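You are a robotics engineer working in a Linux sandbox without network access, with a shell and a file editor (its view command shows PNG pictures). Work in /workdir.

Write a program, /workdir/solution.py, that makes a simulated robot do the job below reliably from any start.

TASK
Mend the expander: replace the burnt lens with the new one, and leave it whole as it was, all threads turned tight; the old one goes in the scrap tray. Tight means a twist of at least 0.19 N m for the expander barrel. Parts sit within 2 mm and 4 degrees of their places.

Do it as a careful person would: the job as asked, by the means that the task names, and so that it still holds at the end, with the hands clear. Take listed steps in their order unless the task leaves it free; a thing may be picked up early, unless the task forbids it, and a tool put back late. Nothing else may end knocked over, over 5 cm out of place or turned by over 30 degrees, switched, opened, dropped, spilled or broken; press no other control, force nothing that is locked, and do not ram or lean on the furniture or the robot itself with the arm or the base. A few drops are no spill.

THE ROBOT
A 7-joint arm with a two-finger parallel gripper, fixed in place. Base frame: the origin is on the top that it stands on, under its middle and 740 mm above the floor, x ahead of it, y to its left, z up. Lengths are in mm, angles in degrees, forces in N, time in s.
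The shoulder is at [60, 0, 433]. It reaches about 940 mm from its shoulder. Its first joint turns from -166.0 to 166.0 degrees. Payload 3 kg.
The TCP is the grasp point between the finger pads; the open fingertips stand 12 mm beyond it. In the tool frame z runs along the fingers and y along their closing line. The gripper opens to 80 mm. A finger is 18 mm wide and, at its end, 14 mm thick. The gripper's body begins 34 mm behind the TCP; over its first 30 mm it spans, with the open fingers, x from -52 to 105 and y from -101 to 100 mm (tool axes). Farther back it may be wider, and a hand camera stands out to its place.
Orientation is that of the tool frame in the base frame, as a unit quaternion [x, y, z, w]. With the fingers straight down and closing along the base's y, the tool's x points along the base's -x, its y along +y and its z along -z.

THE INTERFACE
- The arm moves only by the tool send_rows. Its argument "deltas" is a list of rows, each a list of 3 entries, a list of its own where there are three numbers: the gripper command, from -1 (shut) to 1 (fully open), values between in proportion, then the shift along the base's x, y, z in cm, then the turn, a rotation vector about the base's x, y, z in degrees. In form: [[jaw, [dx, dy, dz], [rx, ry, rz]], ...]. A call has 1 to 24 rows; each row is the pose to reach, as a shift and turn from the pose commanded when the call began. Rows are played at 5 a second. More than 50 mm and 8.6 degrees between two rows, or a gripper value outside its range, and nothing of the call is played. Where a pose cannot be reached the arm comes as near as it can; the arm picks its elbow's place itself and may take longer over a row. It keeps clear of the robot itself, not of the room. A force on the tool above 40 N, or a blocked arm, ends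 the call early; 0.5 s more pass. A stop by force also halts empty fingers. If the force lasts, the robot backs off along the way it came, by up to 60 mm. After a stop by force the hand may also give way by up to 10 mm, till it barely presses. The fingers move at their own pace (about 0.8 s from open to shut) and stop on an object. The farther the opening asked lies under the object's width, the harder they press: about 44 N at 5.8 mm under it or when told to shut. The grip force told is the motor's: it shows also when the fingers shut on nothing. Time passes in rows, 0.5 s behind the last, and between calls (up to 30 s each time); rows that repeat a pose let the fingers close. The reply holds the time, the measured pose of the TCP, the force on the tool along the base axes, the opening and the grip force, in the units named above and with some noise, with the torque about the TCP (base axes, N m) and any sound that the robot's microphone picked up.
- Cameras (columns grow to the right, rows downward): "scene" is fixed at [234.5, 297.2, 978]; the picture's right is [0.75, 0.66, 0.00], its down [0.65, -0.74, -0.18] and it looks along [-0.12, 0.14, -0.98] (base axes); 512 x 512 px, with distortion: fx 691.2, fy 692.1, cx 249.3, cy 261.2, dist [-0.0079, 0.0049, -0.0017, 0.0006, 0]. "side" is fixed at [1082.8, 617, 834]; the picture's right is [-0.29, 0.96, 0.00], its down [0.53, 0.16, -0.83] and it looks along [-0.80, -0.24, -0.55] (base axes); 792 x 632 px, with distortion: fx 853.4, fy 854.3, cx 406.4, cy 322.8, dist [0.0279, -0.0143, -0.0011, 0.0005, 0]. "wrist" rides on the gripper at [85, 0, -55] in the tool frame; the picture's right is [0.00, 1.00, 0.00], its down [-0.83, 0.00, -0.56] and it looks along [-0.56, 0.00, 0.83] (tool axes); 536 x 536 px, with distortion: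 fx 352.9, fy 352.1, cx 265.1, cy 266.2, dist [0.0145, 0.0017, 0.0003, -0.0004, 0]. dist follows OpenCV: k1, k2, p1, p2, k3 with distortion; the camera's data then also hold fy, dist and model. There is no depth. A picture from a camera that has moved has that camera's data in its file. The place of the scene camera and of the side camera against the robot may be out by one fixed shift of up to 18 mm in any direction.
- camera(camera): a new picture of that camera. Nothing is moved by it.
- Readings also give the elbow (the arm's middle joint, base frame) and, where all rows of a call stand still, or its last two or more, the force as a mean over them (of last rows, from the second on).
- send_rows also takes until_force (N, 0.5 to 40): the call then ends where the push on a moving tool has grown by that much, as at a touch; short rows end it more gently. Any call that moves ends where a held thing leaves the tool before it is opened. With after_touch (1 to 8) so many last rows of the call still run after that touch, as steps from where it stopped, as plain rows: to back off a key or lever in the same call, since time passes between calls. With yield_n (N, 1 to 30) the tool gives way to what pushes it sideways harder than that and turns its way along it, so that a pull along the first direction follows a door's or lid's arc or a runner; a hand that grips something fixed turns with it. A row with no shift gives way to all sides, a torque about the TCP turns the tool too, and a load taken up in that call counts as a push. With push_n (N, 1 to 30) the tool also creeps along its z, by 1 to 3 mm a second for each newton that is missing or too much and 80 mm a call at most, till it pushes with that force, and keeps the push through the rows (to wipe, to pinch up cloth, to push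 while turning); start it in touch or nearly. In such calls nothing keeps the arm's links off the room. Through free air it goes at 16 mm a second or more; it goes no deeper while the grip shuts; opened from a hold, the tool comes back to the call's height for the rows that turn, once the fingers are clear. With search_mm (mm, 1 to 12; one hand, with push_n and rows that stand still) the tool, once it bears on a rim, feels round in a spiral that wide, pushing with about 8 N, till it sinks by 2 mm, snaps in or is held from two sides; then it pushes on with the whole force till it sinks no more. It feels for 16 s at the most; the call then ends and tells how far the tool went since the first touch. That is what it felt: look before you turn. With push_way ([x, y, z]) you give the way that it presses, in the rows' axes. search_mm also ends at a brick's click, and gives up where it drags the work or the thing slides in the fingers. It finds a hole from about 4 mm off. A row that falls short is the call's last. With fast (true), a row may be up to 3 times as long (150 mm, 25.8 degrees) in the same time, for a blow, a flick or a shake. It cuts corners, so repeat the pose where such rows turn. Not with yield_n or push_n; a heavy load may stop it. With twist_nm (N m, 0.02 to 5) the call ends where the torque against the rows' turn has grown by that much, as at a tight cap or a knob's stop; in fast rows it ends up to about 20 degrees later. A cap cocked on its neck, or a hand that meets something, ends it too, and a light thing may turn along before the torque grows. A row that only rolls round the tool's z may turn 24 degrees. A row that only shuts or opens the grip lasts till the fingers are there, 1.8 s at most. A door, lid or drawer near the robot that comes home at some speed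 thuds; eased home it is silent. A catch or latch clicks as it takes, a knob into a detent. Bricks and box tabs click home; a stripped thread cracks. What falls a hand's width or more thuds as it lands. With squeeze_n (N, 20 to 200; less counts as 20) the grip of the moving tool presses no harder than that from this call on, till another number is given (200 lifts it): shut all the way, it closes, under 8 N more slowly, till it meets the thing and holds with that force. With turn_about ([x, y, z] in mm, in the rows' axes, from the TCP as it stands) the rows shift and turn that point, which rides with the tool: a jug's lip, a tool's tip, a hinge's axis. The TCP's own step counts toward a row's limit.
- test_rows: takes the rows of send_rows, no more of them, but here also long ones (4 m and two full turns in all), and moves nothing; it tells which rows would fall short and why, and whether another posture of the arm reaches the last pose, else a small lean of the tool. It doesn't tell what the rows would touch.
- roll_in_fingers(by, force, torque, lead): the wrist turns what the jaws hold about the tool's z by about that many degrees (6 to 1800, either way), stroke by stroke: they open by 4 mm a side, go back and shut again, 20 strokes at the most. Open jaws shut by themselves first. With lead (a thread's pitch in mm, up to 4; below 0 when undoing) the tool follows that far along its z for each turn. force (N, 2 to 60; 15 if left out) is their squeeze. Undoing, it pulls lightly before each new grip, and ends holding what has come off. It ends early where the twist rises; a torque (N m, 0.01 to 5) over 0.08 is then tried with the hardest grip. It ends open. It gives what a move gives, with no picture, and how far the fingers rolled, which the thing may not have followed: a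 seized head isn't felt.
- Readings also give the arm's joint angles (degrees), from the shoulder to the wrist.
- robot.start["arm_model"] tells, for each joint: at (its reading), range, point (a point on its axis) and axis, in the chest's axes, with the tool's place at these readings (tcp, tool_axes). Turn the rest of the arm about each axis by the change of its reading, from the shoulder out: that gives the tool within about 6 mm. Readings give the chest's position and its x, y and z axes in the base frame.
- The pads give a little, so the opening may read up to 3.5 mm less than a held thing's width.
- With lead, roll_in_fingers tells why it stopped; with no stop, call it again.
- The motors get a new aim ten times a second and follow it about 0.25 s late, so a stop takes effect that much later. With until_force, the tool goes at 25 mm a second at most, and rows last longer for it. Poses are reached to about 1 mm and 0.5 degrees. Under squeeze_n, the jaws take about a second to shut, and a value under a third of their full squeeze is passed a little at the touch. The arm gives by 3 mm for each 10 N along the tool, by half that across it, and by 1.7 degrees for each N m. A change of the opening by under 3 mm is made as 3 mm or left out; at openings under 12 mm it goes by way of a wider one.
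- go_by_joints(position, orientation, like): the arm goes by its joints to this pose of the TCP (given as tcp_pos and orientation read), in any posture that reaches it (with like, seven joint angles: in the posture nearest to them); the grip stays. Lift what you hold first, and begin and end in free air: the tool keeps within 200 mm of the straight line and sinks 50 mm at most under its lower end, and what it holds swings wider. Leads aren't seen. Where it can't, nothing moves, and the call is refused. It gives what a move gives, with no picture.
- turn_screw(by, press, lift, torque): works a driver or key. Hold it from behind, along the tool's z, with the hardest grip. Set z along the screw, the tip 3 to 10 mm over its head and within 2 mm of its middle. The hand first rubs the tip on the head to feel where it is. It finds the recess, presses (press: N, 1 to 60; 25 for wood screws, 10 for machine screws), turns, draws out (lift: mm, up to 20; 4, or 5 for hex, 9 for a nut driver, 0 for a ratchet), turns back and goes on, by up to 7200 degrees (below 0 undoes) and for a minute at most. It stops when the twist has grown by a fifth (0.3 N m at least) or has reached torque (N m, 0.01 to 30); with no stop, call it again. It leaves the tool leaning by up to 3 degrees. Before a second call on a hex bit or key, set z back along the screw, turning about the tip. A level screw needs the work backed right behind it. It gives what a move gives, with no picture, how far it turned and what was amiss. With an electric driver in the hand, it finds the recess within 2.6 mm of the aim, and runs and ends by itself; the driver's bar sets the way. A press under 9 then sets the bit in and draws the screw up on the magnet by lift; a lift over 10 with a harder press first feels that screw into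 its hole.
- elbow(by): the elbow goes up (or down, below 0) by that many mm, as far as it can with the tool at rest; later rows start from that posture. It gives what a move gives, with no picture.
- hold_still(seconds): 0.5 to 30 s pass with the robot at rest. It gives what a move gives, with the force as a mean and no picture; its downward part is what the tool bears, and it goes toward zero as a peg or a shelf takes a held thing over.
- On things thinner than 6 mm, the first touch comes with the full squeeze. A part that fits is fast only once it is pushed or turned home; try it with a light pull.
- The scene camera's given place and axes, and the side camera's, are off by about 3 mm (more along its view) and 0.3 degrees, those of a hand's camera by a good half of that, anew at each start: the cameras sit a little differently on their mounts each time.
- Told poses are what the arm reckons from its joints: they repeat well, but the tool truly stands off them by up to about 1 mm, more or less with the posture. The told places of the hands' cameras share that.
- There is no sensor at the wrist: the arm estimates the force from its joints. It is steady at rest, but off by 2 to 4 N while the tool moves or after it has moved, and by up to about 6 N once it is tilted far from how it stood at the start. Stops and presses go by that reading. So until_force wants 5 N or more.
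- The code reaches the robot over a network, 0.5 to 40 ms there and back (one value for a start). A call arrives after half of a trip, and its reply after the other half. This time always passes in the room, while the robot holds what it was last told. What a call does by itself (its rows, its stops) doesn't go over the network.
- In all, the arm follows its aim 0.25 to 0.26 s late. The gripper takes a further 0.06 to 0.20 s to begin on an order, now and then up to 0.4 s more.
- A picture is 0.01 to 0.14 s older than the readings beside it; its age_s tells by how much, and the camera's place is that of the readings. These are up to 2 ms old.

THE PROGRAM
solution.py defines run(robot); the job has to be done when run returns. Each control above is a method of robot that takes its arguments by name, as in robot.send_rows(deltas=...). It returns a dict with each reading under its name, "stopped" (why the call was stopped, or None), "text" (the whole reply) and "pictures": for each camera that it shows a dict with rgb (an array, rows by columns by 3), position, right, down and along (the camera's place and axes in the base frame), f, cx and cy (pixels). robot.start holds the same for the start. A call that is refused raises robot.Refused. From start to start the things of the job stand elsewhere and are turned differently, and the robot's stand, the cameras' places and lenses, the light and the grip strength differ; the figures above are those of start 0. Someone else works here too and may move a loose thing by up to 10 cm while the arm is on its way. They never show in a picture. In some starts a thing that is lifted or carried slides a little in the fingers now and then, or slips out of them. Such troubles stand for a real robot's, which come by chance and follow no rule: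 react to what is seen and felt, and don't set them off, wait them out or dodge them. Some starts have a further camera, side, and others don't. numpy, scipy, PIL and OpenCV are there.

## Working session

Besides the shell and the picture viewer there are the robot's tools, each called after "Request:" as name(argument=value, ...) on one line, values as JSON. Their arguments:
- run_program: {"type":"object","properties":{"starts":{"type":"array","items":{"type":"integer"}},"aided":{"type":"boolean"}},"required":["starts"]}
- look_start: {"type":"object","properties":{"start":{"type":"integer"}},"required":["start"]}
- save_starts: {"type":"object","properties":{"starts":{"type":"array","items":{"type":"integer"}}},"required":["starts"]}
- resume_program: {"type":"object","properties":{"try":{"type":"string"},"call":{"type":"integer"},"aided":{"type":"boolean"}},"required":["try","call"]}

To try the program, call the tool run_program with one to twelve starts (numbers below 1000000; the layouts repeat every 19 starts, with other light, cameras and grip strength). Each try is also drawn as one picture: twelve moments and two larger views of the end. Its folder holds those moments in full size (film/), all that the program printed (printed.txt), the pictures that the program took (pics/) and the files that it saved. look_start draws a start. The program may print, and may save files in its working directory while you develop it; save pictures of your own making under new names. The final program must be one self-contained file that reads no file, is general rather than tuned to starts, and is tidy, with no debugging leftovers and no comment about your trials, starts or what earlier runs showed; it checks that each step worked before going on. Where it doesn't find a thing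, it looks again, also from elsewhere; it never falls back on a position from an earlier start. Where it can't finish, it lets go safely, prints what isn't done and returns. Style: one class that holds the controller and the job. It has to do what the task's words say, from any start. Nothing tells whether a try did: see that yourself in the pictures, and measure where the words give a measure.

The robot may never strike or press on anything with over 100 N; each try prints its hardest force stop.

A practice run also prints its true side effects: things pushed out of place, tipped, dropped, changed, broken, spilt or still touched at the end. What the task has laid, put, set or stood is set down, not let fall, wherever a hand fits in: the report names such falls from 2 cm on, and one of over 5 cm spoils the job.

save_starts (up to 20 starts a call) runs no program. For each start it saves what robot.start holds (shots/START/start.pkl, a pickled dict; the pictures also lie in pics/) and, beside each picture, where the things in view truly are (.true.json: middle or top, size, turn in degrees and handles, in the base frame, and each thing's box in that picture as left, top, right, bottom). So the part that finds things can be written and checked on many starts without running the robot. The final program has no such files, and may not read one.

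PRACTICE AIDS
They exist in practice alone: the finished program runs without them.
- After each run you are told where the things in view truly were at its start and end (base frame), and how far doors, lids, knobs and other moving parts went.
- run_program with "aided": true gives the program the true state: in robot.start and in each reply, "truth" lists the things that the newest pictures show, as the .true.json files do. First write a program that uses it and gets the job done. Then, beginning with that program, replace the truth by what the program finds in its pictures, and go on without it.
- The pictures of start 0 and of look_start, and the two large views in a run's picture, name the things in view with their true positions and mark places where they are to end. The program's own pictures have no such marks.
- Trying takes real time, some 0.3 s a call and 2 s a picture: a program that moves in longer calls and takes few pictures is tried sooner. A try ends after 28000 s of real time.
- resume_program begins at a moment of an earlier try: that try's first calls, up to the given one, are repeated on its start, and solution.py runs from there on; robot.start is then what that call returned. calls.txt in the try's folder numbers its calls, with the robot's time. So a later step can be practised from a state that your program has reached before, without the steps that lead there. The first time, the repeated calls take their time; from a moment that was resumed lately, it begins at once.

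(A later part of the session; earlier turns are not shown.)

Request:
run_program(starts=[86,87,88,89,90,91,92,93,94,95,96,97])

```text
start 86: the program ran to its end; ended at 416 s after 264 calls; force stops 0; side effects: none; picture: runs/046_start86/film.png
truly, at the start (base frame, mm): new lens middle [378.0, -21.0, 9.0], turned 133.0 degrees; output lens middle [280.0, 47.0, 83.0], turned 0.0 degrees; pressure ring middle [280.0, 47.0, 95.0], turned 0.0 degrees; expander barrel middle [280.0, 47.0, 69.0], turned 0.0 degrees; exp scrap top [496.0, 13.0, 4.0], turned -84.0 degrees; scrap tray middle [496.0, 13.0, 13.0], turned -84.0 degrees
truly, at the end (base frame, mm): new lens middle [280.0, 47.0, 46.0], turned 133.0 degrees; output lens middle [280.0, 47.0, 83.0], turned -20.0 degrees; pressure ring middle [280.0, 47.0, 95.0], turned -20.0 degrees; expander barrel middle [280.0, 47.0, 69.0], turned -5.0 degrees; burnt lens middle [494.0, 13.0, 13.0], turned 132.0 degrees; exp scrap top [496.0, 13.0, 4.0], turned -84.0 degrees; scrap tray middle [496.0, 13.0, 13.0], turned -84.0 degrees; slotted post middle [635.0, 157.0, 55.0], turned -2.0 degrees; expander leaflet middle [258.0, 286.0, 133.0], turned -13.0 degrees
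The expander is mended.

start 87: the program ran to its end; ended at 407 s after 261 calls; force stops 0; side effects: none; picture: runs/046_start87/film.png
truly, at the start (base frame, mm): new lens middle [168.0, -356.0, 9.0], turned -170.0 degrees; output lens middle [97.0, -280.0, 83.0], turned -90.0 degrees; pressure ring middle [97.0, -280.0, 95.0], turned -90.0 degrees; expander barrel middle [97.0, -280.0, 69.0], turned -90.0 degrees; exp scrap top [30.0, -448.0, 4.0], turned -21.0 degrees; scrap tray middle [30.0, -448.0, 13.0], turned -21.0 degrees; slotted post middle [207.0, -635.0, 55.0], turned -92.0 degrees; expander leaflet middle [337.0, -291.0, 133.0], turned -97.0 degrees; guard roof middle [62.0, -670.0, 16.0], turned -90.0 degrees; beam dump middle [207.0, -725.0, 18.0], turned -90.0 degrees
truly, at the end (base frame, mm): new lens middle [97.0, -280.0, 46.0], turned 167.0 degrees; output lens middle [96.0, -280.0, 83.0], turned -33.0 degrees; pressure ring middle [96.0, -280.0, 95.0], turned -33.0 degrees; expander barrel middle [97.0, -280.0, 69.0], turned -105.0 degrees; burnt lens middle [30.0, -448.0, 13.0], turned -177.0 degrees; exp scrap top [30.0, -448.0, 4.0], turned -21.0 degrees; expander leaflet middle [337.0, -291.0, 133.0], turned -97.0 degrees; scrap tray middle [30.0, -448.0, 13.0], turned -21.0 degrees; slotted post middle [207.0, -635.0, 55.0], turned -92.0 degrees
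The expander is mended.

start 88: the program ran to its end; ended at 456 s after 285 calls; force stops 0; side effects: none; picture: runs/046_start88/film.png
truly, at the start (base frame, mm): new lens middle [49.0, 348.0, 9.0], turned -9.0 degrees; output lens middle [153.0, 330.0, 83.0], turned 90.0 degrees; pressure ring middle [153.0, 330.0, 95.0], turned 90.0 degrees; expander barrel middle [153.0, 330.0, 69.0], turned 90.0 degrees; exp scrap top [129.0, 543.0, 4.0], turned 88.0 degrees; scrap tray middle [129.0, 543.0, 13.0], turned 88.0 degrees
truly, at the end (base frame, mm): new lens middle [154.0, 330.0, 46.0], turned -6.0 degrees; output lens middle [154.0, 330.0, 83.0], turned 91.0 degrees; pressure ring middle [154.0, 330.0, 95.0], turned 91.0 degrees; expander barrel middle [153.0, 330.0, 69.0], turned -175.0 degrees; burnt lens middle [129.0, 542.0, 13.0], turned 27.0 degrees; exp scrap top [129.0, 543.0, 4.0], turned 88.0 degrees; scrap tray middle [129.0, 543.0, 13.0], turned 88.0 degrees; expander leaflet middle [-131.0, 447.0, 133.0], turned 99.0 degrees
  ! 130 send 92 row 5: the held thing left the tool; the comm []
Taking stock: the new lens has slipped out of the fingers.
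The expander is mended.

start 89: the program ran to its end; ended at 415 s after 259 calls; force stops 0; side effects: none; picture: runs/046_start89/film.png
truly, at the start (base frame, mm): new lens middle [441.0, -29.0, 9.0], turned 178.0 degrees; output lens middle [280.0, 47.0, 83.0], turned 0.0 degrees; pressure ring middle [280.0, 47.0, 95.0], turned 0.0 degrees; expander barrel middle [280.0, 47.0, 69.0], turned 0.0 degrees; exp scrap top [401.0, 124.0, 4.0], turned -67.0 degrees; expander leaflet middle [409.0, 341.0, 133.0], turned 6.0 degrees; scrap tray middle [401.0, 124.0, 13.0], turned -67.0 degrees; slotted post middle [635.0, 157.0, 55.0], turned -2.0 degrees
truly, at the end (base frame, mm): new lens middle [280.0, 47.0, 46.0], turned 157.0 degrees; output lens middle [280.0, 47.0, 83.0], turned -20.0 degrees; pressure ring middle [279.0, 47.0, 95.0], turned -20.0 degrees; expander barrel middle [280.0, 47.0, 69.0], turned 5.0 degrees; burnt lens middle [402.0, 124.0, 13.0], turned -3.0 degrees; exp scrap top [401.0, 124.0, 4.0], turned -67.0 degrees; scrap tray middle [401.0, 124.0, 13.0], turned -67.0 degrees; expander leaflet middle [409.0, 341.0, 133.0], turned 6.0 degrees; slotted post middle [635.0, 157.0, 55.0], turned -2.0 degrees
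The expander is mended.

start 90: the program ran to its end; ended at 428 s after 271 calls; force stops 0; side effects: none; picture: runs/046_start90/film.png
truly, at the start (base frame, mm): new lens middle [38.0, -449.0, 9.0], turned 152.0 degrees; output lens middle [97.0, -280.0, 83.0], turned -90.0 degrees; pressure ring middle [97.0, -280.0, 95.0], turned -90.0 degrees; expander barrel middle [97.0, -280.0, 69.0], turned -90.0 degrees; exp scrap top [206.0, -402.0, 4.0], turned -53.0 degrees; expander leaflet middle [403.0, -389.0, 133.0], turned -88.0 degrees; scrap tray middle [206.0, -402.0, 13.0], turned -53.0 degrees
truly, at the end (base frame, mm): new lens middle [97.0, -280.0, 46.0], turned 150.0 degrees; output lens middle [96.0, -281.0, 83.0], turned -110.0 degrees; pressure ring middle [96.0, -281.0, 95.0], turned -110.0 degrees; expander barrel middle [97.0, -280.0, 69.0], turned -103.0 degrees; burnt lens middle [205.0, -402.0, 13.0], turned 159.0 degrees; exp scrap top [206.0, -402.0, 4.0], turned -53.0 degrees; scrap tray middle [206.0, -402.0, 13.0], turned -53.0 degrees; expander leaflet middle [403.0, -389.0, 133.0], turned -88.0 degrees; slotted post middle [207.0, -635.0, 55.0], turned -92.0 degrees
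  ! 155 send 56 row 4: it sank and bears again, or is held fr ['the tool went since the first touch: [-3.6, -2.1, -4.7]']
The expander is mended.

start 91: the program ran to its end; ended at 470 s after 325 calls; force stops 0; side effects: none; picture: runs/046_start91/film.png
truly, at the start (base frame, mm): new lens middle [385.0, 212.0, 9.0], turned -87.0 degrees; output lens middle [200.0, 196.0, 83.0], turned 45.0 degrees; pressure ring middle [200.0, 196.0, 95.0], turned 45.0 degrees; expander barrel middle [200.0, 196.0, 69.0], turned 45.0 degrees; exp scrap top [305.0, 325.0, 4.0], turned -137.0 degrees; slotted post middle [373.0, 525.0, 55.0], turned 43.0 degrees; scrap tray middle [305.0, 325.0, 13.0], turned -137.0 degrees; guard roof middle [501.0, 447.0, 16.0], turned 45.0 degrees; expander leaflet middle [61.0, 472.0, 133.0], turned 44.0 degrees; beam dump middle [437.0, 588.0, 18.0], turned 45.0 degrees
truly, at the end (base frame, mm): new lens middle [200.0, 196.0, 46.0], turned -57.0 degrees; output lens middle [201.0, 196.0, 83.0], turned -42.0 degrees; pressure ring middle [201.0, 196.0, 95.0], turned -42.0 degrees; expander barrel middle [200.0, 196.0, 69.0], turned 91.0 degrees; burnt lens middle [305.0, 328.0, 13.0], turned -3.0 degrees; exp scrap top [305.0, 325.0, 4.0], turned -137.0 degrees; scrap tray middle [305.0, 325.0, 13.0], turned -137.0 degrees; expander leaflet middle [61.0, 472.0, 133.0], turned 44.0 degrees; slotted post middle [373.0, 525.0, 55.0], turned 43.0 degrees
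The expander is mended.

start 92: the program ran to its end; ended at 424 s after 278 calls; force stops 0; side effects: none; picture: runs/046_start92/film.png
truly, at the start (base frame, mm): new lens middle [27.0, -398.0, 9.0], turned -161.0 degrees; output lens middle [97.0, -280.0, 83.0], turned -90.0 degrees; pressure ring middle [97.0, -280.0, 95.0], turned -90.0 degrees; expander barrel middle [97.0, -280.0, 69.0], turned -90.0 degrees; exp scrap top [188.0, -436.0, 4.0], turned -84.0 degrees; expander leaflet middle [381.0, -274.0, 133.0], turned -84.0 degrees; scrap tray middle [188.0, -436.0, 13.0], turned -84.0 degrees; slotted post middle [207.0, -635.0, 55.0], turned -92.0 degrees
truly, at the end (base frame, mm): new lens middle [97.0, -280.0, 46.0], turned -162.0 degrees; output lens middle [97.0, -280.0, 83.0], turned -106.0 degrees; pressure ring middle [97.0, -280.0, 95.0], turned -106.0 degrees; expander barrel middle [97.0, -280.0, 69.0], turned -63.0 degrees; burnt lens middle [186.0, -437.0, 13.0], turned -138.0 degrees; exp scrap top [188.0, -436.0, 4.0], turned -84.0 degrees; scrap tray middle [188.0, -436.0, 13.0], turned -84.0 degrees; expander leaflet middle [381.0, -274.0, 133.0], turned -84.0 degrees; slotted post middle [207.0, -635.0, 55.0], turned -92.0 degrees
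The expander is mended.

start 93: the program ran to its end; ended at 412 s after 259 calls; force stops 0; side effects: none; picture: runs/046_start93/film.png
truly, at the start (base frame, mm): new lens middle [186.0, -254.0, 9.0], turned 31.0 degrees; output lens middle [97.0, -280.0, 83.0], turned -90.0 degrees; pressure ring middle [97.0, -280.0, 95.0], turned -90.0 degrees; expander barrel middle [97.0, -280.0, 69.0], turned -90.0 degrees; exp scrap top [101.0, -466.0, 4.0], turned -60.0 degrees; slotted post middle [207.0, -635.0, 55.0], turned -92.0 degrees; scrap tray middle [101.0, -466.0, 13.0], turned -60.0 degrees; expander leaflet middle [355.0, -159.0, 133.0], turned -83.0 degrees
truly, at the end (base frame, mm): new lens middle [97.0, -280.0, 46.0], turned 36.0 degrees; output lens middle [97.0, -281.0, 83.0], turned -100.0 degrees; pressure ring middle [97.0, -281.0, 95.0], turned -100.0 degrees; expander barrel middle [97.0, -280.0, 69.0], turned -104.0 degrees; burnt lens middle [98.0, -467.0, 13.0], turned -123.0 degrees; exp scrap top [101.0, -466.0, 4.0], turned -60.0 degrees; scrap tray middle [101.0, -466.0, 13.0], turned -60.0 degrees; slotted post middle [207.0, -635.0, 55.0], turned -92.0 degrees
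The expander is mended.

start 94: the program ran to its end; ended at 420 s after 270 calls; force stops 0; side effects: none; picture: runs/046_start94/film.png
truly, at the start (base frame, mm): new lens middle [273.0, -64.0, 9.0], turned -81.0 degrees; output lens middle [280.0, 97.0, 83.0], turned 0.0 degrees; pressure ring middle [280.0, 97.0, 95.0], turned 0.0 degrees; expander barrel middle [280.0, 97.0, 69.0], turned 0.0 degrees; exp scrap top [478.0, 146.0, 4.0], turned -116.0 degrees
truly, at the end (base frame, mm): new lens middle [280.0, 97.0, 46.0], turned -69.0 degrees; output lens middle [280.0, 98.0, 83.0], turned -9.0 degrees; pressure ring middle [280.0, 98.0, 95.0], turned -9.0 degrees; expander barrel middle [280.0, 97.0, 69.0], turned -45.0 degrees; burnt lens middle [480.0, 147.0, 13.0], turned -6.0 degrees; exp scrap top [478.0, 146.0, 4.0], turned -116.0 degrees; scrap tray middle [478.0, 146.0, 13.0], turned -116.0 degrees; slotted post middle [635.0, 207.0, 55.0], turned -2.0 degrees; expander leaflet middle [209.0, 384.0, 133.0], turned 12.0 degrees
The expander is mended.

start 95: the program ran to its end; ended at 407 s after 261 calls; force stops 0; side effects: none; picture: runs/046_start95/film.png
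truly, at the start (base frame, mm): new lens middle [234.0, 335.0, 9.0], turned 35.0 degrees; output lens middle [94.0, 302.0, 83.0], turned 45.0 degrees; pressure ring middle [94.0, 302.0, 95.0], turned 45.0 degrees; expander barrel middle [94.0, 302.0, 69.0], turned 45.0 degrees; exp scrap top [122.0, 473.0, 4.0], turned 52.0 degrees; expander leaflet middle [-66.0, 603.0, 133.0], turned 42.0 degrees; scrap tray middle [122.0, 473.0, 13.0], turned 52.0 degrees
truly, at the end (base frame, mm): new lens middle [94.0, 302.0, 46.0], turned 89.0 degrees; output lens middle [94.0, 302.0, 83.0], turned 18.0 degrees; pressure ring middle [94.0, 302.0, 95.0], turned 18.0 degrees; expander barrel middle [94.0, 302.0, 69.0], turned 16.0 degrees; burnt lens middle [123.0, 473.0, 13.0], turned -30.0 degrees; exp scrap top [122.0, 473.0, 4.0], turned 52.0 degrees; scrap tray middle [122.0, 473.0, 13.0], turned 52.0 degrees; expander leaflet middle [-66.0, 603.0, 133.0], turned 42.0 degrees
The expander is mended.

start 96: the program ran to its end; ended at 415 s after 260 calls; force stops 0; side effects: none; picture: runs/046_start96/film.png
truly, at the start (base frame, mm): new lens middle [30.0, -475.0, 9.0], turned 64.0 degrees; output lens middle [97.0, -280.0, 83.0], turned -90.0 degrees; pressure ring middle [97.0, -280.0, 95.0], turned -90.0 degrees; expander barrel middle [97.0, -280.0, 69.0], turned -90.0 degrees; exp scrap top [163.0, -451.0, 4.0], turned -103.0 degrees; guard roof middle [62.0, -670.0, 16.0], turned -90.0 degrees; knurled nut middle [-38.0, -817.0, 15.0], turned -90.0 degrees; scrap tray middle [163.0, -451.0, 13.0], turned -103.0 degrees
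truly, at the end (base frame, mm): new lens middle [97.0, -280.0, 46.0], turned 70.0 degrees; output lens middle [97.0, -281.0, 83.0], turned -109.0 degrees; pressure ring middle [97.0, -280.0, 95.0], turned -109.0 degrees; expander barrel middle [97.0, -280.0, 69.0], turned -83.0 degrees; burnt lens middle [163.0, -451.0, 13.0], turned -129.0 degrees; exp scrap top [163.0, -451.0, 4.0], turned -103.0 degrees; scrap tray middle [163.0, -451.0, 13.0], turned -103.0 degrees; slotted post middle [207.0, -635.0, 55.0], turned -92.0 degrees
The expander is mended.

start 97: the program ran to its end; ended at 425 s after 264 calls; force stops 0; side effects: none; picture: runs/046_start97/film.png
truly, at the start (base frame, mm): new lens middle [262.0, -25.0, 9.0], turned 94.0 degrees; output lens middle [280.0, 47.0, 83.0], turned 0.0 degrees; pressure ring middle [280.0, 47.0, 95.0], turned 0.0 degrees; expander barrel middle [280.0, 47.0, 69.0], turned 0.0 degrees; exp scrap top [495.0, 92.0, 4.0], turned -2.0 degrees; scrap tray middle [495.0, 92.0, 13.0], turned -2.0 degrees; slotted post middle [635.0, 157.0, 55.0], turned -2.0 degrees; guard roof middle [670.0, 12.0, 16.0], turned 0.0 degrees
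truly, at the end (base frame, mm): new lens middle [280.0, 47.0, 46.0], turned 94.0 degrees; output lens middle [279.0, 47.0, 83.0], turned 145.0 degrees; pressure ring middle [280.0, 47.0, 95.0], turned 144.0 degrees; expander barrel middle [280.0, 47.0, 69.0], turned 8.0 degrees; burnt lens middle [496.0, 89.0, 13.0], turned -60.0 degrees; exp scrap top [495.0, 92.0, 4.0], turned -2.0 degrees; scrap tray middle [495.0, 92.0, 13.0], turned -2.0 degrees; slotted post middle [635.0, 157.0, 55.0], turned -2.0 degrees
The expander is mended.
```

```bash
cd /workdir; ls; ls w w/p; cat w/build.sh; wc -l w/main.py w/p/*; cat w/p/0head.py w/p/1geo.py w/p/2see.py
```

```text
__pycache__
pics
runs
shots
solution.py
start0
w
w:
a.png
aim.py
b.png
base.py
build.sh
c1.py
cyc.py
dev.py
dip.py
drop.py
drop2.py
e.py
ed.py
exp.sh
fl.py
gb.py
gba.py
gbb.py
k2.py
k3.py
kin.py
kin0.py
lg.sh
lib.py
m2.py
m_scene.png
m_side.png
m_wrist.png
main.py
mkstate.py
mont.py
moved.py
p
p_old1
plate.py
res.sh
rl.py
s1.py
sheet.py
sm.sh
t1.py
t2.py
t3.py
t4.py
t5.py
t6.py
t7.py
t8.py
t9.py
tr.py
tr.sh

w/p:
0head.py
1geo.py
2see.py
3arm.py
4room.py
5move.py
6find.py
7job.py
cd /workdir; cat w/p/*.py > w/main.py; cat w/main.py w/dev.py > solution.py; python3 -m py_compile solution.py
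  963 w/main.py
   77 w/p/0head.py
   44 w/p/1geo.py
  143 w/p/2see.py
   31 w/p/3arm.py
   96 w/p/4room.py
  124 w/p/5move.py
  149 w/p/6find.py
  299 w/p/7job.py
 1926 total
"""Replace the burnt lens of the beam expander and screw its barrel tight again.

Lengths are in mm and angles in degrees. A load is a tuple of parts that stand on one another,
lowest first; its place is the middle of its foot. The hand's yaw is the heading of its camera side.
An InterruptedError is a mishap, after which the robot takes stock and goes on; other errors end the job.
"""
from contextlib import suppress
from itertools import takewhile

import cv2
import numpy as np
from scipy.spatial.transform import Rotation

# seat: height of the foot in the expander; grip: height of the TCP over the foot;
# band: a colour that runs round the part, and the height of its lower edge over the foot
PARTS = {
    "burnt lens": dict(colour="red", radius=21, height=18, seat=37, grip=18.7, band=("red", 5)),
    "new lens": dict(colour="red", radius=21, height=18, seat=37, grip=18.7, band=("red", 5)),
    "spacer": dict(colour="green", radius=21, height=29, seat=50, grip=26, band=("green", 5)),
    "output lens": dict(colour="blue", radius=21, height=18, seat=74, grip=18.7, band=("blue", 5)),
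    "pressure ring": dict(colour="gold", radius=21, height=15, seat=87, grip=18.7, band=("gold", 5)),
    "barrel": dict(colour="black", radius=27.5, height=77, seat=30, grip=57.5, band=("yellow", 14.5)),
}
BURNT, NEW, BARREL = ("burnt lens",), ("new lens",), ("barrel",)
PILE = ("spacer", "output lens", "pressure ring")
WHOLE = NEW + PILE + BARREL
LOADS = [BURNT, NEW, BARREL] + [PILE[low:high] for low in range(3) for high in range(low + 1, 4)]
SPIGOT = 5
THREAD_TURN, PITCH, FIRM_TWIST = 1440, 1, 0.5
TRAY_SIDES, TRAY_RIM, TRAY_FLOOR = (100, 110), 25, 4
# hue, and the saturations at which the likeness begins and is full, with the table as white
COLOURS = {"red": (-10, 0.1, 0.5), "green": (148, 0.1, 0.35), "blue": (-130, 0.4, 0.75),
           "gold": (41, 0.15, 0.5), "yellow": (52, 0.15, 0.4)}
# blocks (x, y, turn, half length, half width, rounding, top): the robot's mounting plate and its column
ROBOT_BLOCKS = [(-20, 40, 0, 170, 170, 0, 100), (60, 0, 0, 0, 0, 95, 500)]
# rough joint angles for a hand straight ahead with yaw 0, within CLOSE_REACH of the shoulder and beyond
CLOSE_POSTURE, FAR_POSTURE = (10, 25, -20, 155, -148, 0, -40), (0, 10, 0, 150, 0, 20, -180)
CLOSE_REACH = 330
# heights of the TCP over the work, over the tall things and for the survey
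TRAVEL_HEIGHT, CLEAR_HEIGHT, SURVEY_HEIGHT = 140, 330, 400
# heights of a carried load's foot, and of the TCP over a thing that it looks at
CARRY_HEIGHT, LOOK_HEIGHT = 122, 30
FINGERTIP, SQUEEZE = 12, 40
CELL, MAP_REACH = 2.0, 700
UP = np.array([0.0, 0.0, 1.0])


class ExpanderRepair:
    def __init__(self, robot):
        self.robot, self.now = robot, robot.start
        self.jaw = min(robot.start["width"] / 40 - 1, 1.0)
        model, chest = robot.start["arm_model"], np.array(robot.start["chest axes"], float)
        self.zero, self.limits = np.array(model["at"]), np.array(model["range"])
        self.pivots = model["point"] @ chest + robot.start["chest position"]
        self.axes = model["axis"] @ chest
        self.axes /= np.linalg.norm(self.axes, axis=1, keepdims=True)
        self.tcp_zero, self.tool_zero = model["tcp"] @ chest + robot.start["chest position"], self.tool
        self.shoulder = self.pivots[0, :2]
        self.cells = self.shoulder + np.dstack(np.meshgrid(*[np.arange(-MAP_REACH, MAP_REACH, CELL)] * 2))
        self.table_colour = None
        self.mount = np.zeros(3)    # how far the wrist camera sits off its told place
        self.table_map = None       # for each cell, how far it lies inside the bare table
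        self.air_map = None         # and how far it lies from the things that are not tracked
        self.axis = None            # the expander's
        self.tray = None            # x, y, turn
        self.places = {}            # of the loads that stand about loose
        self.seen = set()           # those of them that the newest picture shows
        self.moved = False          # whether it shows something away from where it was
        self.stacked = BURNT + PILE + BARREL    # the parts in the expander
        self.wound = THREAD_TURN    # how far the barrel is screwed on
        self.stroke_start = None    # TCP and yaw at which the last stroke on it began
        self.tight = False          # whether it has been tightened again
        self.held = None
        self.hang = np.zeros(3)     # the held load's foot from the TCP: along the yaw, to its left, up
        self.yaws = {}              # the yaw at which each load was last taken or put
        self.cramped = []           # places and yaws at which the arm would meet itself

    # ---- geometry ----

    @staticmethod
    def heading(angle):
        angle = np.radians(angle)
        return np.stack([np.cos(angle), np.sin(angle)], -1)

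    @staticmethod
    def upright(yaw, lean=0.0):
        return Rotation.from_euler("ZXY", [yaw, 180, lean], degrees=True).as_matrix()

    @staticmethod
    def wrap(angle):
        return (angle + 180) % 360 - 180

    @staticmethod
    def apart(place, other):
        return np.linalg.norm(np.asarray(place)[..., :2] - np.asarray(other)[..., :2], axis=-1)

    @staticmethod
    def turned(points, angle):
        """Points turned about the vertical."""
        return points @ Rotation.from_euler("z", angle, degrees=True).as_matrix().T

    @staticmethod
    def depth(region):
        """For each cell of the map, how far it lies inside the region; below 0 outside."""
        inside, outside = (cv2.distanceTransform(part.astype(np.uint8), cv2.DIST_L2, 5) for part in (region, ~region))
        return np.clip(inside - outside, -MAP_REACH, MAP_REACH) * CELL

    @staticmethod
    def sections(load):
        """Colour, radius, lower and upper height of each part's body over the load's foot."""
        foot = PARTS[load[0]]["seat"]
        return [(part["colour"], part["radius"], part["seat"] - foot + SPIGOT * (part["colour"] != "black"),
                 part["seat"] - foot + part["height"]) for part in map(PARTS.get, load)]

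    def height(self, load):
        return self.sections(load)[-1][3]

    def polar(self, place):
        x, y = np.moveaxis(np.asarray(place)[..., :2] - self.shoulder, -1, 0)
        return np.hypot(x, y), np.degrees(np.arctan2(y, x))

    # ---- seeing ----

    def tinted(self, picture):
        """The picture with its brightness and colours reckoned against the table's."""
        colour = cv2.GaussianBlur(picture["rgb"].astype(np.float32), (0, 0), 0.8) / self.table_colour
        colour /= np.percentile(colour.mean(2), 70)
        light = colour.mean(2)
        chroma = colour @ np.exp(2j * np.pi * np.arange(3) / 3) / (light + 0.08)
        maps = {"black": np.log(1.2 / (light + 0.02)) / 1.5}
        for name, (hue, low, full) in COLOURS.items():
            turned = chroma * np.exp(-1j * np.radians(hue))
            maps[name] = (turned.real - abs(turned.imag) - low) / (full - low)
        maps = {name: np.clip(value, 0, 1).astype(np.float32) for name, value in maps.items()}
        band = np.minimum(cv2.dilate(maps["yellow"], np.ones((3, 3), np.uint8)),
                          cv2.morphologyEx(maps["black"], cv2.MORPH_CLOSE, np.ones((11, 11), np.uint8)))
        maps["black"] = np.maximum(maps["black"], band)    # the barrel's yellow band is no edge of it
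        return dict(picture, light=light, chroma=chroma, **maps)

    def project(self, view, points, mount=0.0):
        """Pixels of points; mount is a further shift of the camera along its own axes."""
        axes = np.array([view["right"], view["down"], view["along"]])
        x, y, z = np.moveaxis((points - view["position"]) @ axes.T - self.mount - mount, -1, 0)
        z = np.maximum(z, 1)
        x, y = np.clip(x / z, -2, 2), np.clip(y / z, -2, 2)
        k1, k2, p1, p2, k3 = view.get("dist", [0] * 5)
        r2 = x * x + y * y
        gain = 1 + r2 * (k1 + r2 * (k2 + r2 * k3))
        return np.stack([
            view["cx"] + view["f"] * (x * gain + 2 * p1 * x * y + p2 * (r2 + 2 * x * x)),
            view["cy"] + view.get("fy", view["f"]) * (y * gain + 2 * p2 * x * y + p1 * (r2 + 2 * y * y))], -1)

    @staticmethod
    def sample(image, pixels, outside=0.0):
        return cv2.remap(image.astype(np.float32), pixels.astype(np.float32), None, cv2.INTER_LINEAR,
                         borderValue=outside)

    def plan(self, view, image, z):
        """The image as it falls on the level z, in the cells of the map."""
        return self.sample(image, self.project(view, np.dstack([self.cells, np.full(self.cells.shape[:2], z)])))

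    def fit(self, views, load, place, mount_play=0.0):
        """Fit the outline of the load, standing near that place, to its colour edges.

        Returns its place, the share of its top part's outline that was seen, and the shift of the
        camera's mount, which is fitted along if it is given some play.
        """
        ways, rim = self.heading(np.arange(0, 360, 5)), np.c_[self.heading(np.arange(0, 360, 3)), np.zeros(120)]
        sections, first = self.sections(load), np.r_[place, 0, 0, 0]

        def outline(guess):
            return np.array([[self.project(
                view, guess[:3] + np.vstack([radius * rim + low * UP, radius * rim + high * UP]), guess[3:])
                for _, radius, low, high in sections] for view in views])

        def extents(guess):
            return (outline(guess) @ ways.T).max(2).ravel()

        play = np.array([20, 20, 0] + [mount_play] * 3)
        guess, free = first.copy(), np.flatnonzero(play)
        stiffness = np.diag(1.0 / np.square(play[free]))
        for reach in (14, 7, 4, 4):
            points = outline(guess)
            outermost = (points @ ways.T).argmax(2)
            shown = outermost < len(rim)
            shown[:, -1] = True
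            steps = np.arange(-reach - 1.5, reach + 1.6, 0.5)
            lines = np.take_along_axis(points, outermost[..., None], 2)[..., None, :] + ways[:, None] * steps[:, None]
            profiles = np.array([[self.sample(view[section[0]], line, np.nan)
                                  for section, line in zip(sections, across)] for view, across in zip(views, lines)])
            falls = np.nan_to_num(profiles[..., :-6] - profiles[..., 6:]).reshape(-1, len(steps) - 6)
            peak = np.maximum(falls - 0.7 * falls.max(1, keepdims=True), 0)
            peak *= abs(steps[3:-3] - steps[3:-3][falls.argmax(1), None]) < 2.5
            edges = extents(guess) + peak @ steps[3:-3] / (peak.sum(1) + 1e-9)
            sharp = np.clip(falls.max(1) / 0.1 - 1, 0, 1) * shown.ravel()
            for _ in range(3):
                misses = edges - extents(guess)
                slopes = np.array([(extents(guess + 0.1 * np.eye(6)[k]) - edges + misses) / 0.1 for k in free])
                weighted = slopes * sharp / (1 + (3 * misses / reach) ** 2)
                guess[free] += np.linalg.solve(weighted @ slopes.T + stiffness,
                                               weighted @ misses - stiffness @ (guess - first)[free])
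        tolerance = 1 + 0.013 * np.ptp(points[:, -1, :, 0], axis=1).mean()
        hits = (sharp * (abs(edges - extents(guess)) < tolerance)).reshape(shown.shape)
        return guess[:3], hits[:, -1].mean(), guess[3:]

    def spot(self, views, load, foot, least=0.55):
        """Where the views show at least that share of the load, upright on the level foot.

        Returns (votes, place) for each find, the surest first.
        """
        colour, radius, _, top = self.sections(load)[-1]
        out = np.hypot(*np.mgrid[-20:21, -20:21]) * CELL
        face, around = abs(out - radius + 4) < 3, abs(out - radius - 6) < 3
        finds = []
        for view in views:
            scores = cv2.filter2D(self.plan(view, view[colour], foot + top), -1,
                                  face / face.sum() - around / around.sum())
            peaks = (scores > 0.2) & (scores == cv2.dilate(scores, np.ones((15, 15), np.uint8)))
            for cell in self.cells[peaks][np.argsort(-scores[peaks])[:6]]:
                place, share, _ = self.fit([view], load, [*cell, foot])
                if share > least and self.glass_fits(view, load, place):
                    finds.append((share, place))
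        finds = [(sum(share * max(1 - (self.apart(place, other) / 20) ** 2, 0) for share, other in finds), place)
                 for _, place in finds]
        return sorted((find for find in finds if len(views) == 1 or find[0] > 1), key=lambda find: -find[0])

    def glass_fits(self, view, load, place):
        """False for the wrong one of the red lenses: the burnt glass is brown in its middle, the new one blue."""
        glass = place + np.dstack([*np.mgrid[-5:6, -5:6], np.full((11, 11), 12)])
        brown = np.median(self.sample(view["chroma"].real, self.project(view, glass)))
        return not (load == NEW and brown > -0.06 or load == BURNT and brown < -0.2)

    def slide(self, view, part, place, most):
        """How far under that place the view shows the part's foot, if it shows the part within most of it."""
        colour, edge = PARTS[part]["band"]
        facing = np.degrees(np.arctan2(*(view["position"] - place)[1::-1]))
        arc = np.c_[PARTS[part]["radius"] * self.heading(facing + np.arange(-35, 36, 5)), np.full(15, edge)]
        slides = np.arange(-8, max(most, 0) + 3, 0.25)
        profile = self.sample(view[colour], self.project(view, place + arc - UP * slides[:, None, None])).mean(1)
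        steps = np.correlate(profile, np.r_[np.ones(12), 0, -np.ones(12)] / 12) - 0.005 * abs(slides[12:-12])
        return slides[12:-12][steps.argmax()] if steps.max() > 0.2 else None

    def spot_tray(self, view):
        """The tray's middle and the heading of its sides, if the view shows it whole."""
        yellow = (self.plan(view, view["yellow"], TRAY_RIM) > 0.5).astype(np.uint8)
        yellow = cv2.morphologyEx(yellow, cv2.MORPH_OPEN, np.ones((3, 3), np.uint8))
        for contour in cv2.findContours(yellow, cv2.RETR_EXTERNAL, cv2.CHAIN_APPROX_SIMPLE)[0]:
            middle, sides, turn = cv2.minAreaRect(self.cells[contour[:, 0, 1], contour[:, 0, 0]].astype(np.float32))
            filled = cv2.contourArea(contour) * CELL ** 2 > 0.7 * np.prod(sides)
            if filled and np.all(abs(np.sort(sides) - TRAY_SIDES - 4) < 14):
                return np.r_[middle, turn]
        return None

    def plain_ground(self, view):
        """The cells where the view shows bare table, and those where it shows the floor beyond its edge."""
        chroma = cv2.GaussianBlur(np.dstack([view["chroma"].real, view["chroma"].imag]), (0, 0), 2)
        light = cv2.GaussianBlur(np.log(view["light"] + 0.05), (0, 0), 1)
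        plain = cv2.morphologyEx(light, cv2.MORPH_GRADIENT, np.ones((3, 3), np.uint8)) < 0.07
        beige = (np.linalg.norm(chroma, axis=2) < 0.09) & (view["light"] > 0.4)
        table, floor, rest = (self.plan(view, mask, 0) for mask in (plain & beige, plain & ~beige, ~plain | beige))
        table = self.depth(self.depth(table > 0.9) > 15) > -15
        floor = (floor > 0.9) & (self.depth(rest < 0.1) > 45)
        return table, self.depth(floor) > -60
```

```bash
cd /workdir; cat w/p/3arm.py w/p/4room.py w/p/5move.py
```

```text
    # ---- the arm's postures ----

    def forward(self, angles):
        """TCP, tool axes, and a point on each joint's axis and its direction, for rows of joint angles."""
        turn, shift = np.tile(np.eye(3), (len(angles), 1, 1)), np.zeros((len(angles), 3))
        pivots, axes = [], []
        for pivot, axis, change in zip(self.pivots, self.axes, (angles - self.zero).T):
            pivots.append(turn @ pivot + shift)
            axes.append(turn @ axis)
            turn = turn @ Rotation.from_rotvec(np.outer(change, axis), degrees=True).as_matrix()
            shift = pivots[-1] - turn @ pivot
        return turn @ self.tcp_zero + shift, turn @ self.tool_zero, np.stack(pivots, 1), np.stack(axes, 1)

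    def posture(self, place, yaw, lean=0.0):
        """Joint angles for a pose. Close to the robot the wrist has to stand beyond the hand."""
        reach, bearing = self.polar(place)
        angles = np.array(CLOSE_POSTURE if reach < CLOSE_REACH and not lean else FAR_POSTURE, float)
        angles[[0, 6]] += bearing, bearing - yaw
        for _ in range(40):
            tcp, tool, pivots, axes = (value[0] for value in self.forward(angles[None]))
            miss = np.r_[place - tcp, 200 * Rotation.from_matrix(self.upright(yaw, lean) @ tool.T).as_rotvec()]
            slopes = np.hstack([np.cross(axes, tcp - pivots), 200 * axes])
            slopes[4] = 0
            step = np.degrees(slopes @ np.linalg.solve(slopes.T @ slopes + 25 * np.eye(6), miss))
            angles += step / max(1, abs(step).max() / 15)
            if abs(step).max() < 0.02:
                break
        middle = self.limits[6].mean()
        angles[6] = middle + self.wrap(angles[6] - middle)
        return angles

    # ---- room for the hand ----

    def blocks(self, load, place):
        """What may be in the way when the hand has the load at that place."""
        blocks = ROBOT_BLOCKS + [(*stand[:2], 0, 0, 0, PARTS[other[0]]["radius"], stand[2] + self.height(other))
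                                 for other, stand in self.places.items() if other != load]
        if self.apart(place, self.axis) > 20:
            top = max([42] + [self.seat((part,))[2] + PARTS[part]["height"] for part in self.stacked])
            blocks += [(*self.axis, 0, 0, 0, 62, 14), (*self.axis, 0, 0, 0, 27, top)]
        if self.in_tray(place):
            return blocks + [(*(self.tray[:2] + 69 * self.heading(turn)), turn, 20, 90, 0, TRAY_RIM)
                             for turn in self.tray[2] + np.arange(0, 360, 90)]
        return blocks + [(*self.tray, 54, 54, 0, TRAY_RIM)]

    @staticmethod
    def clearance(points, blocks):
        """How far each point is beside or above the nearest block."""
        least = np.full(points.shape[:-1], np.inf)
        for x, y, turn, length, width, rounding, top in blocks:
            local = (points[..., 0] - x + 1j * (points[..., 1] - y)) * np.exp(-1j * np.radians(turn))
            out = np.array([abs(local.real) - length, abs(local.imag) - width])
            beside = np.hypot(*np.maximum(out, 0)) + np.minimum(out.max(0), 0) - rounding
            least = np.minimum(least, np.maximum(beside, points[..., 2] - top))
        return least

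    def read(self, chart, points):
        """What a map holds under these points."""
        cells = np.clip((points[..., :2] - self.cells[0, 0]) / CELL, 0, len(self.cells) - 1).astype(int)
        return chart[cells[..., 1], cells[..., 0]]

    def opening(self, load):
        return 2 * PARTS[load[0]]["radius"] + 12

    def room(self, load, place, yaws, aside=0.0):
        """For each yaw, the hand's clearance from the known things and from the table's unknown ones.

        aside moves the TCP off the load's axis towards the camera. A yaw that joint 7 lacks has no room.
        """
        half = self.opening(load) / 2
        fingers = [(x, side * (half + out), up) for x in (-9, 9) for side in (-1, 1)
                   for out, up in ((0, -FINGERTIP), (16, -FINGERTIP), (23, 0), (28, 9))]
        body = [(x, y, 34) for x in (-28, 0, 28) for y in np.linspace(-101, 101, 17)]
        fittings = [(x, y, 34) for x in (-52, 60, 82, 105) for y in (-20, 0, 20)]
        tcp = place + UP * PARTS[load[0]]["grip"]
        points = np.array([tcp + self.turned(np.array(fingers + body + fittings) + [aside, 0, 0], yaw) for yaw in yaws])
        known = self.clearance(points, self.blocks(load, place)).min(1)
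        roll = self.posture(tcp, 0)[6] - yaws - self.limits[6].mean()
        known[abs(self.wrap(roll)) > np.ptp(self.limits[6]) / 2 - 20] = -100
        for other, yaw in self.cramped:
            known[(abs(self.wrap(yaws - yaw)) < 15) & (self.apart(place, other) < 20)] = -100
        return known, self.read(self.air_map, points).min(1)

    def stance(self, load, place, aside=0.0):
        """The best yaw for the hand with the load at that place, and its two clearances there."""
        usual = self.polar(place)[1] - (0 if self.polar(place)[0] < CLOSE_REACH else 60)
        turns = np.arange(-180, 180, 3.0)
        yaws = self.yaws.get(load, usual) + turns
        known, unknown = self.room(load, place, yaws, aside)
        scores = np.minimum(known, 15) - 30 * (known < 2) + 0.3 * np.clip(unknown, -40, 15) - 0.02 * abs(turns)
        best = scores.argmax()
        return yaws[best], known[best], unknown[best]

    def aside(self, load):
        """How far off the load's axis to grip: the robot's plate may leave little room at the expander."""
        return 0 if self.stance(load, self.seat(load))[1] > 8 else 5

    def stroke(self):
        """The widest span of yaws, short of half a turn, through which the hand can turn the barrel."""
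        tcp = self.seat(BARREL) + UP * PARTS["barrel"]["grip"]
        yaws = self.posture(tcp, 0)[6] - self.limits[6].mean() + np.arange(-180, 180, 3.0)
        known, unknown = self.room(BARREL, self.seat(BARREL), yaws)
        span = max(np.split(yaws, np.flatnonzero((known < 4) | (unknown < -20))), key=len)[1:]
        if len(span) < 10:
            raise RuntimeError("the hand has no room to turn the barrel")
        half = min(np.ptp(span) / 2, 85)
        return span.mean() - half, span.mean() + half

    def parking(self, load):
        """A bare spot near the expander that leaves the hand room there and at everything else."""
        spots = self.cells[::6, ::6].reshape(-1, 2)
        spots = np.c_[spots, np.zeros(len(spots))]
        spots = spots[(self.read(self.table_map, spots) > 45)
                      & (self.clearance(spots, self.blocks(load, self.shoulder)) > 40)]
        reach, bearing = self.polar(spots)
        wrists = spots[:, :2] + np.where(reach < CLOSE_REACH, 90, -90)[:, None] * self.heading(bearing)
        shortfalls = [140 - self.apart(spots, self.axis), 125 - self.apart(spots, self.tray), 235 - reach,
                      75 - self.read(self.table_map, spots), 110 - self.read(self.air_map, spots),
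                      100 - self.read(self.air_map, wrists),
                      *[145 - self.apart(spots, stand) for stand in self.places.values()]]
        costs = np.square(np.maximum(shortfalls, 0)).sum(0) + 2 * self.apart(spots, self.axis)
        costs += 200 * ((reach < CLOSE_REACH) != (self.polar(self.axis)[0] < CLOSE_REACH))
        for spot in spots[np.argsort(costs)[:300]]:
            if min(self.stance(load, spot)[1:]) > 10:
                return spot
        raise RuntimeError("there is no free spot on the table")

    # ---- moving ----

    @property
    def tcp(self):
        return np.array(self.now["tcp_pos"], float)

    @property
    def tool(self):
        return Rotation.from_quat(self.now["orientation"]).as_matrix()

    @property
    def yaw(self):
        return np.degrees(np.arctan2(self.tool[0, 1], -self.tool[1, 1]))

    def rows(self, shift, turn, count):
        count = int(np.clip(np.ceil(count), 1, 24))
        return [[self.jaw, (np.multiply(shift, share) / 10).tolist(), np.multiply(turn, share).tolist()]
                for share in np.arange(1, count + 1) / count]

    def note(self, reply):
        """Keep a move's readings, and break off the work at hand if the load has left the fingers."""
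        self.now = reply
        if self.held and (reply["width"] < 34 or "left the tool" in (reply["stopped"] or "")):
            load, self.held = self.held, None
            raise InterruptedError(f"the {load[0]} has slipped out of the fingers")

    def send(self, shift=(0, 0, 0), turn=(0, 0, 0), count=1, **options):
        """Shift and turn the hand in so many even rows. Returns whether the move ended early."""
        self.note(self.robot.send_rows(deltas=self.rows(shift, turn, count), **options))
        return bool(self.now["stopped"]) or "out of reach" in self.now["text"]

    def reaches(self, place):
        """Whether the hand can go straight there without the arm meeting itself."""
        rows = self.rows(place - self.tcp, (0, 0, 0), np.linalg.norm(place - self.tcp) / 15)
        return "every row is in reach" in self.robot.test_rows(deltas=rows)["text"]

    def move(self, place, yaw, step=25.0, **options):
        """Go straight to a near pose with the fingers down."""
        shift = place - self.tcp
        turn = Rotation.from_matrix(self.upright(yaw) @ self.tool.T).as_rotvec(degrees=True)
        return self.send(shift, turn, max(np.linalg.norm(shift) / step, np.linalg.norm(turn) / 8), **options)

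    def roll(self, yaw, step=20.0, **options):
        """Roll the hand about its own axis to that yaw."""
        angle = self.wrap(yaw - self.yaw)
        return self.send(turn=-angle * self.tool[:, 2], count=abs(angle) / step, **options)

    def set_jaws(self, width, **options):
        self.jaw = width / 40 - 1
        self.send(count=2, **options)

    def rise(self, height):
        """Lift the hand straight up, rolling it where joint 7 runs out. A load that is held back is set down again."""
        start = self.tcp
        for _ in range(3):
            way = height - self.tcp[2]
            if way < 3 or not self.send(way * UP, count=way / 20):
                return
            if self.now["stopped"]:
                break
            self.roll(self.yaw + 25 * np.sign(self.now["joint angles"][6] - self.limits[6].mean()))
        if self.held and self.touch(start - 6 * UP, self.yaw):
            self.release()
        raise InterruptedError("the hand was held back on its way up")

    def swing(self, angles, splits=2):
        """Go by the joints to these angles; a way that is refused is tried again in halves."""
        tcp, tool, _, _ = self.forward(angles[None])
        try:
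            self.note(self.robot.go_by_joints(position=tcp[0].tolist(), like=angles.tolist(),
                                              orientation=Rotation.from_matrix(tool[0]).as_quat().tolist()))
        except self.robot.Refused:
            if not splits:
                raise
            self.swing((angles + self.now["joint angles"]) / 2, splits - 1)
            self.swing(angles, splits - 1)
        if self.now["stopped"]:
            raise InterruptedError("the arm met something on its way")

    def travel(self, place, yaw, lean=0.0):
        """Go through free air. The wrist changes sides in stages, turned so that the hand does not swing out left."""
        start, origin, goal = np.array(self.now["joint angles"]), self.tcp, self.posture(place, yaw, lean)
        stages = abs(goal[4] - start[4]) // (31 if self.held else 55) + 1
        for share in np.arange(1, stages) / stages:
            angles = start + share * (goal - start)
            swerve = self.polar(self.forward(angles[None])[0][0])[1] - self.polar(origin + share * (place - origin))[1]
            angles[0] -= max(swerve, 0)
            self.swing(angles)
        self.swing(goal)

    def hover(self, load, place, yaw):
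        """Lift the hand over everything on the table and take it above the place."""
        height = max(TRAVEL_HEIGHT, place[2] + self.height(load) + LOOK_HEIGHT)
        if self.held:
            height = max(TRAVEL_HEIGHT, CARRY_HEIGHT - self.hang[2])
        self.rise(height)
        if self.tcp[2] > CLEAR_HEIGHT - 20:
            self.overlook(self.polar(place)[1])
        self.travel(np.r_[place[:2], height], yaw)

    def station(self, load, place, aside):
        """Take the hand above the place, at a yaw at which it can come down there. Returns the yaw."""
        for _ in range(8):
            yaw, known, _ = self.stance(load, place, aside)
            if known < 0:
                break
            grip = place + self.turned(np.array([aside, 0, PARTS[load[0]]["grip"]]), yaw)
            with suppress(self.robot.Refused):
                self.hover(load, np.r_[grip[:2], place[2]], yaw)
                if self.reaches(grip - 3 * UP):
                    return yaw
            self.cramped.append((place, yaw))
        raise RuntimeError(f"the hand has no room for the {load[0]}")

    def overlook(self, bearing):
        """Take the hand high up, with its camera looking down on the table at that bearing."""
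        self.travel(np.r_[self.shoulder + 380 * self.heading(bearing), SURVEY_HEIGHT], bearing + 180, lean=20)

    def touch(self, place, yaw):
        """Come down gently to a little under the place. Returns whether something was met."""
        if self.tcp[2] > place[2] + 12 and self.move(place + 11 * UP, yaw, step=5, until_force=8):
            return True
        return self.move(place - 3.5 * UP, yaw, step=1.2, until_force=6)
```

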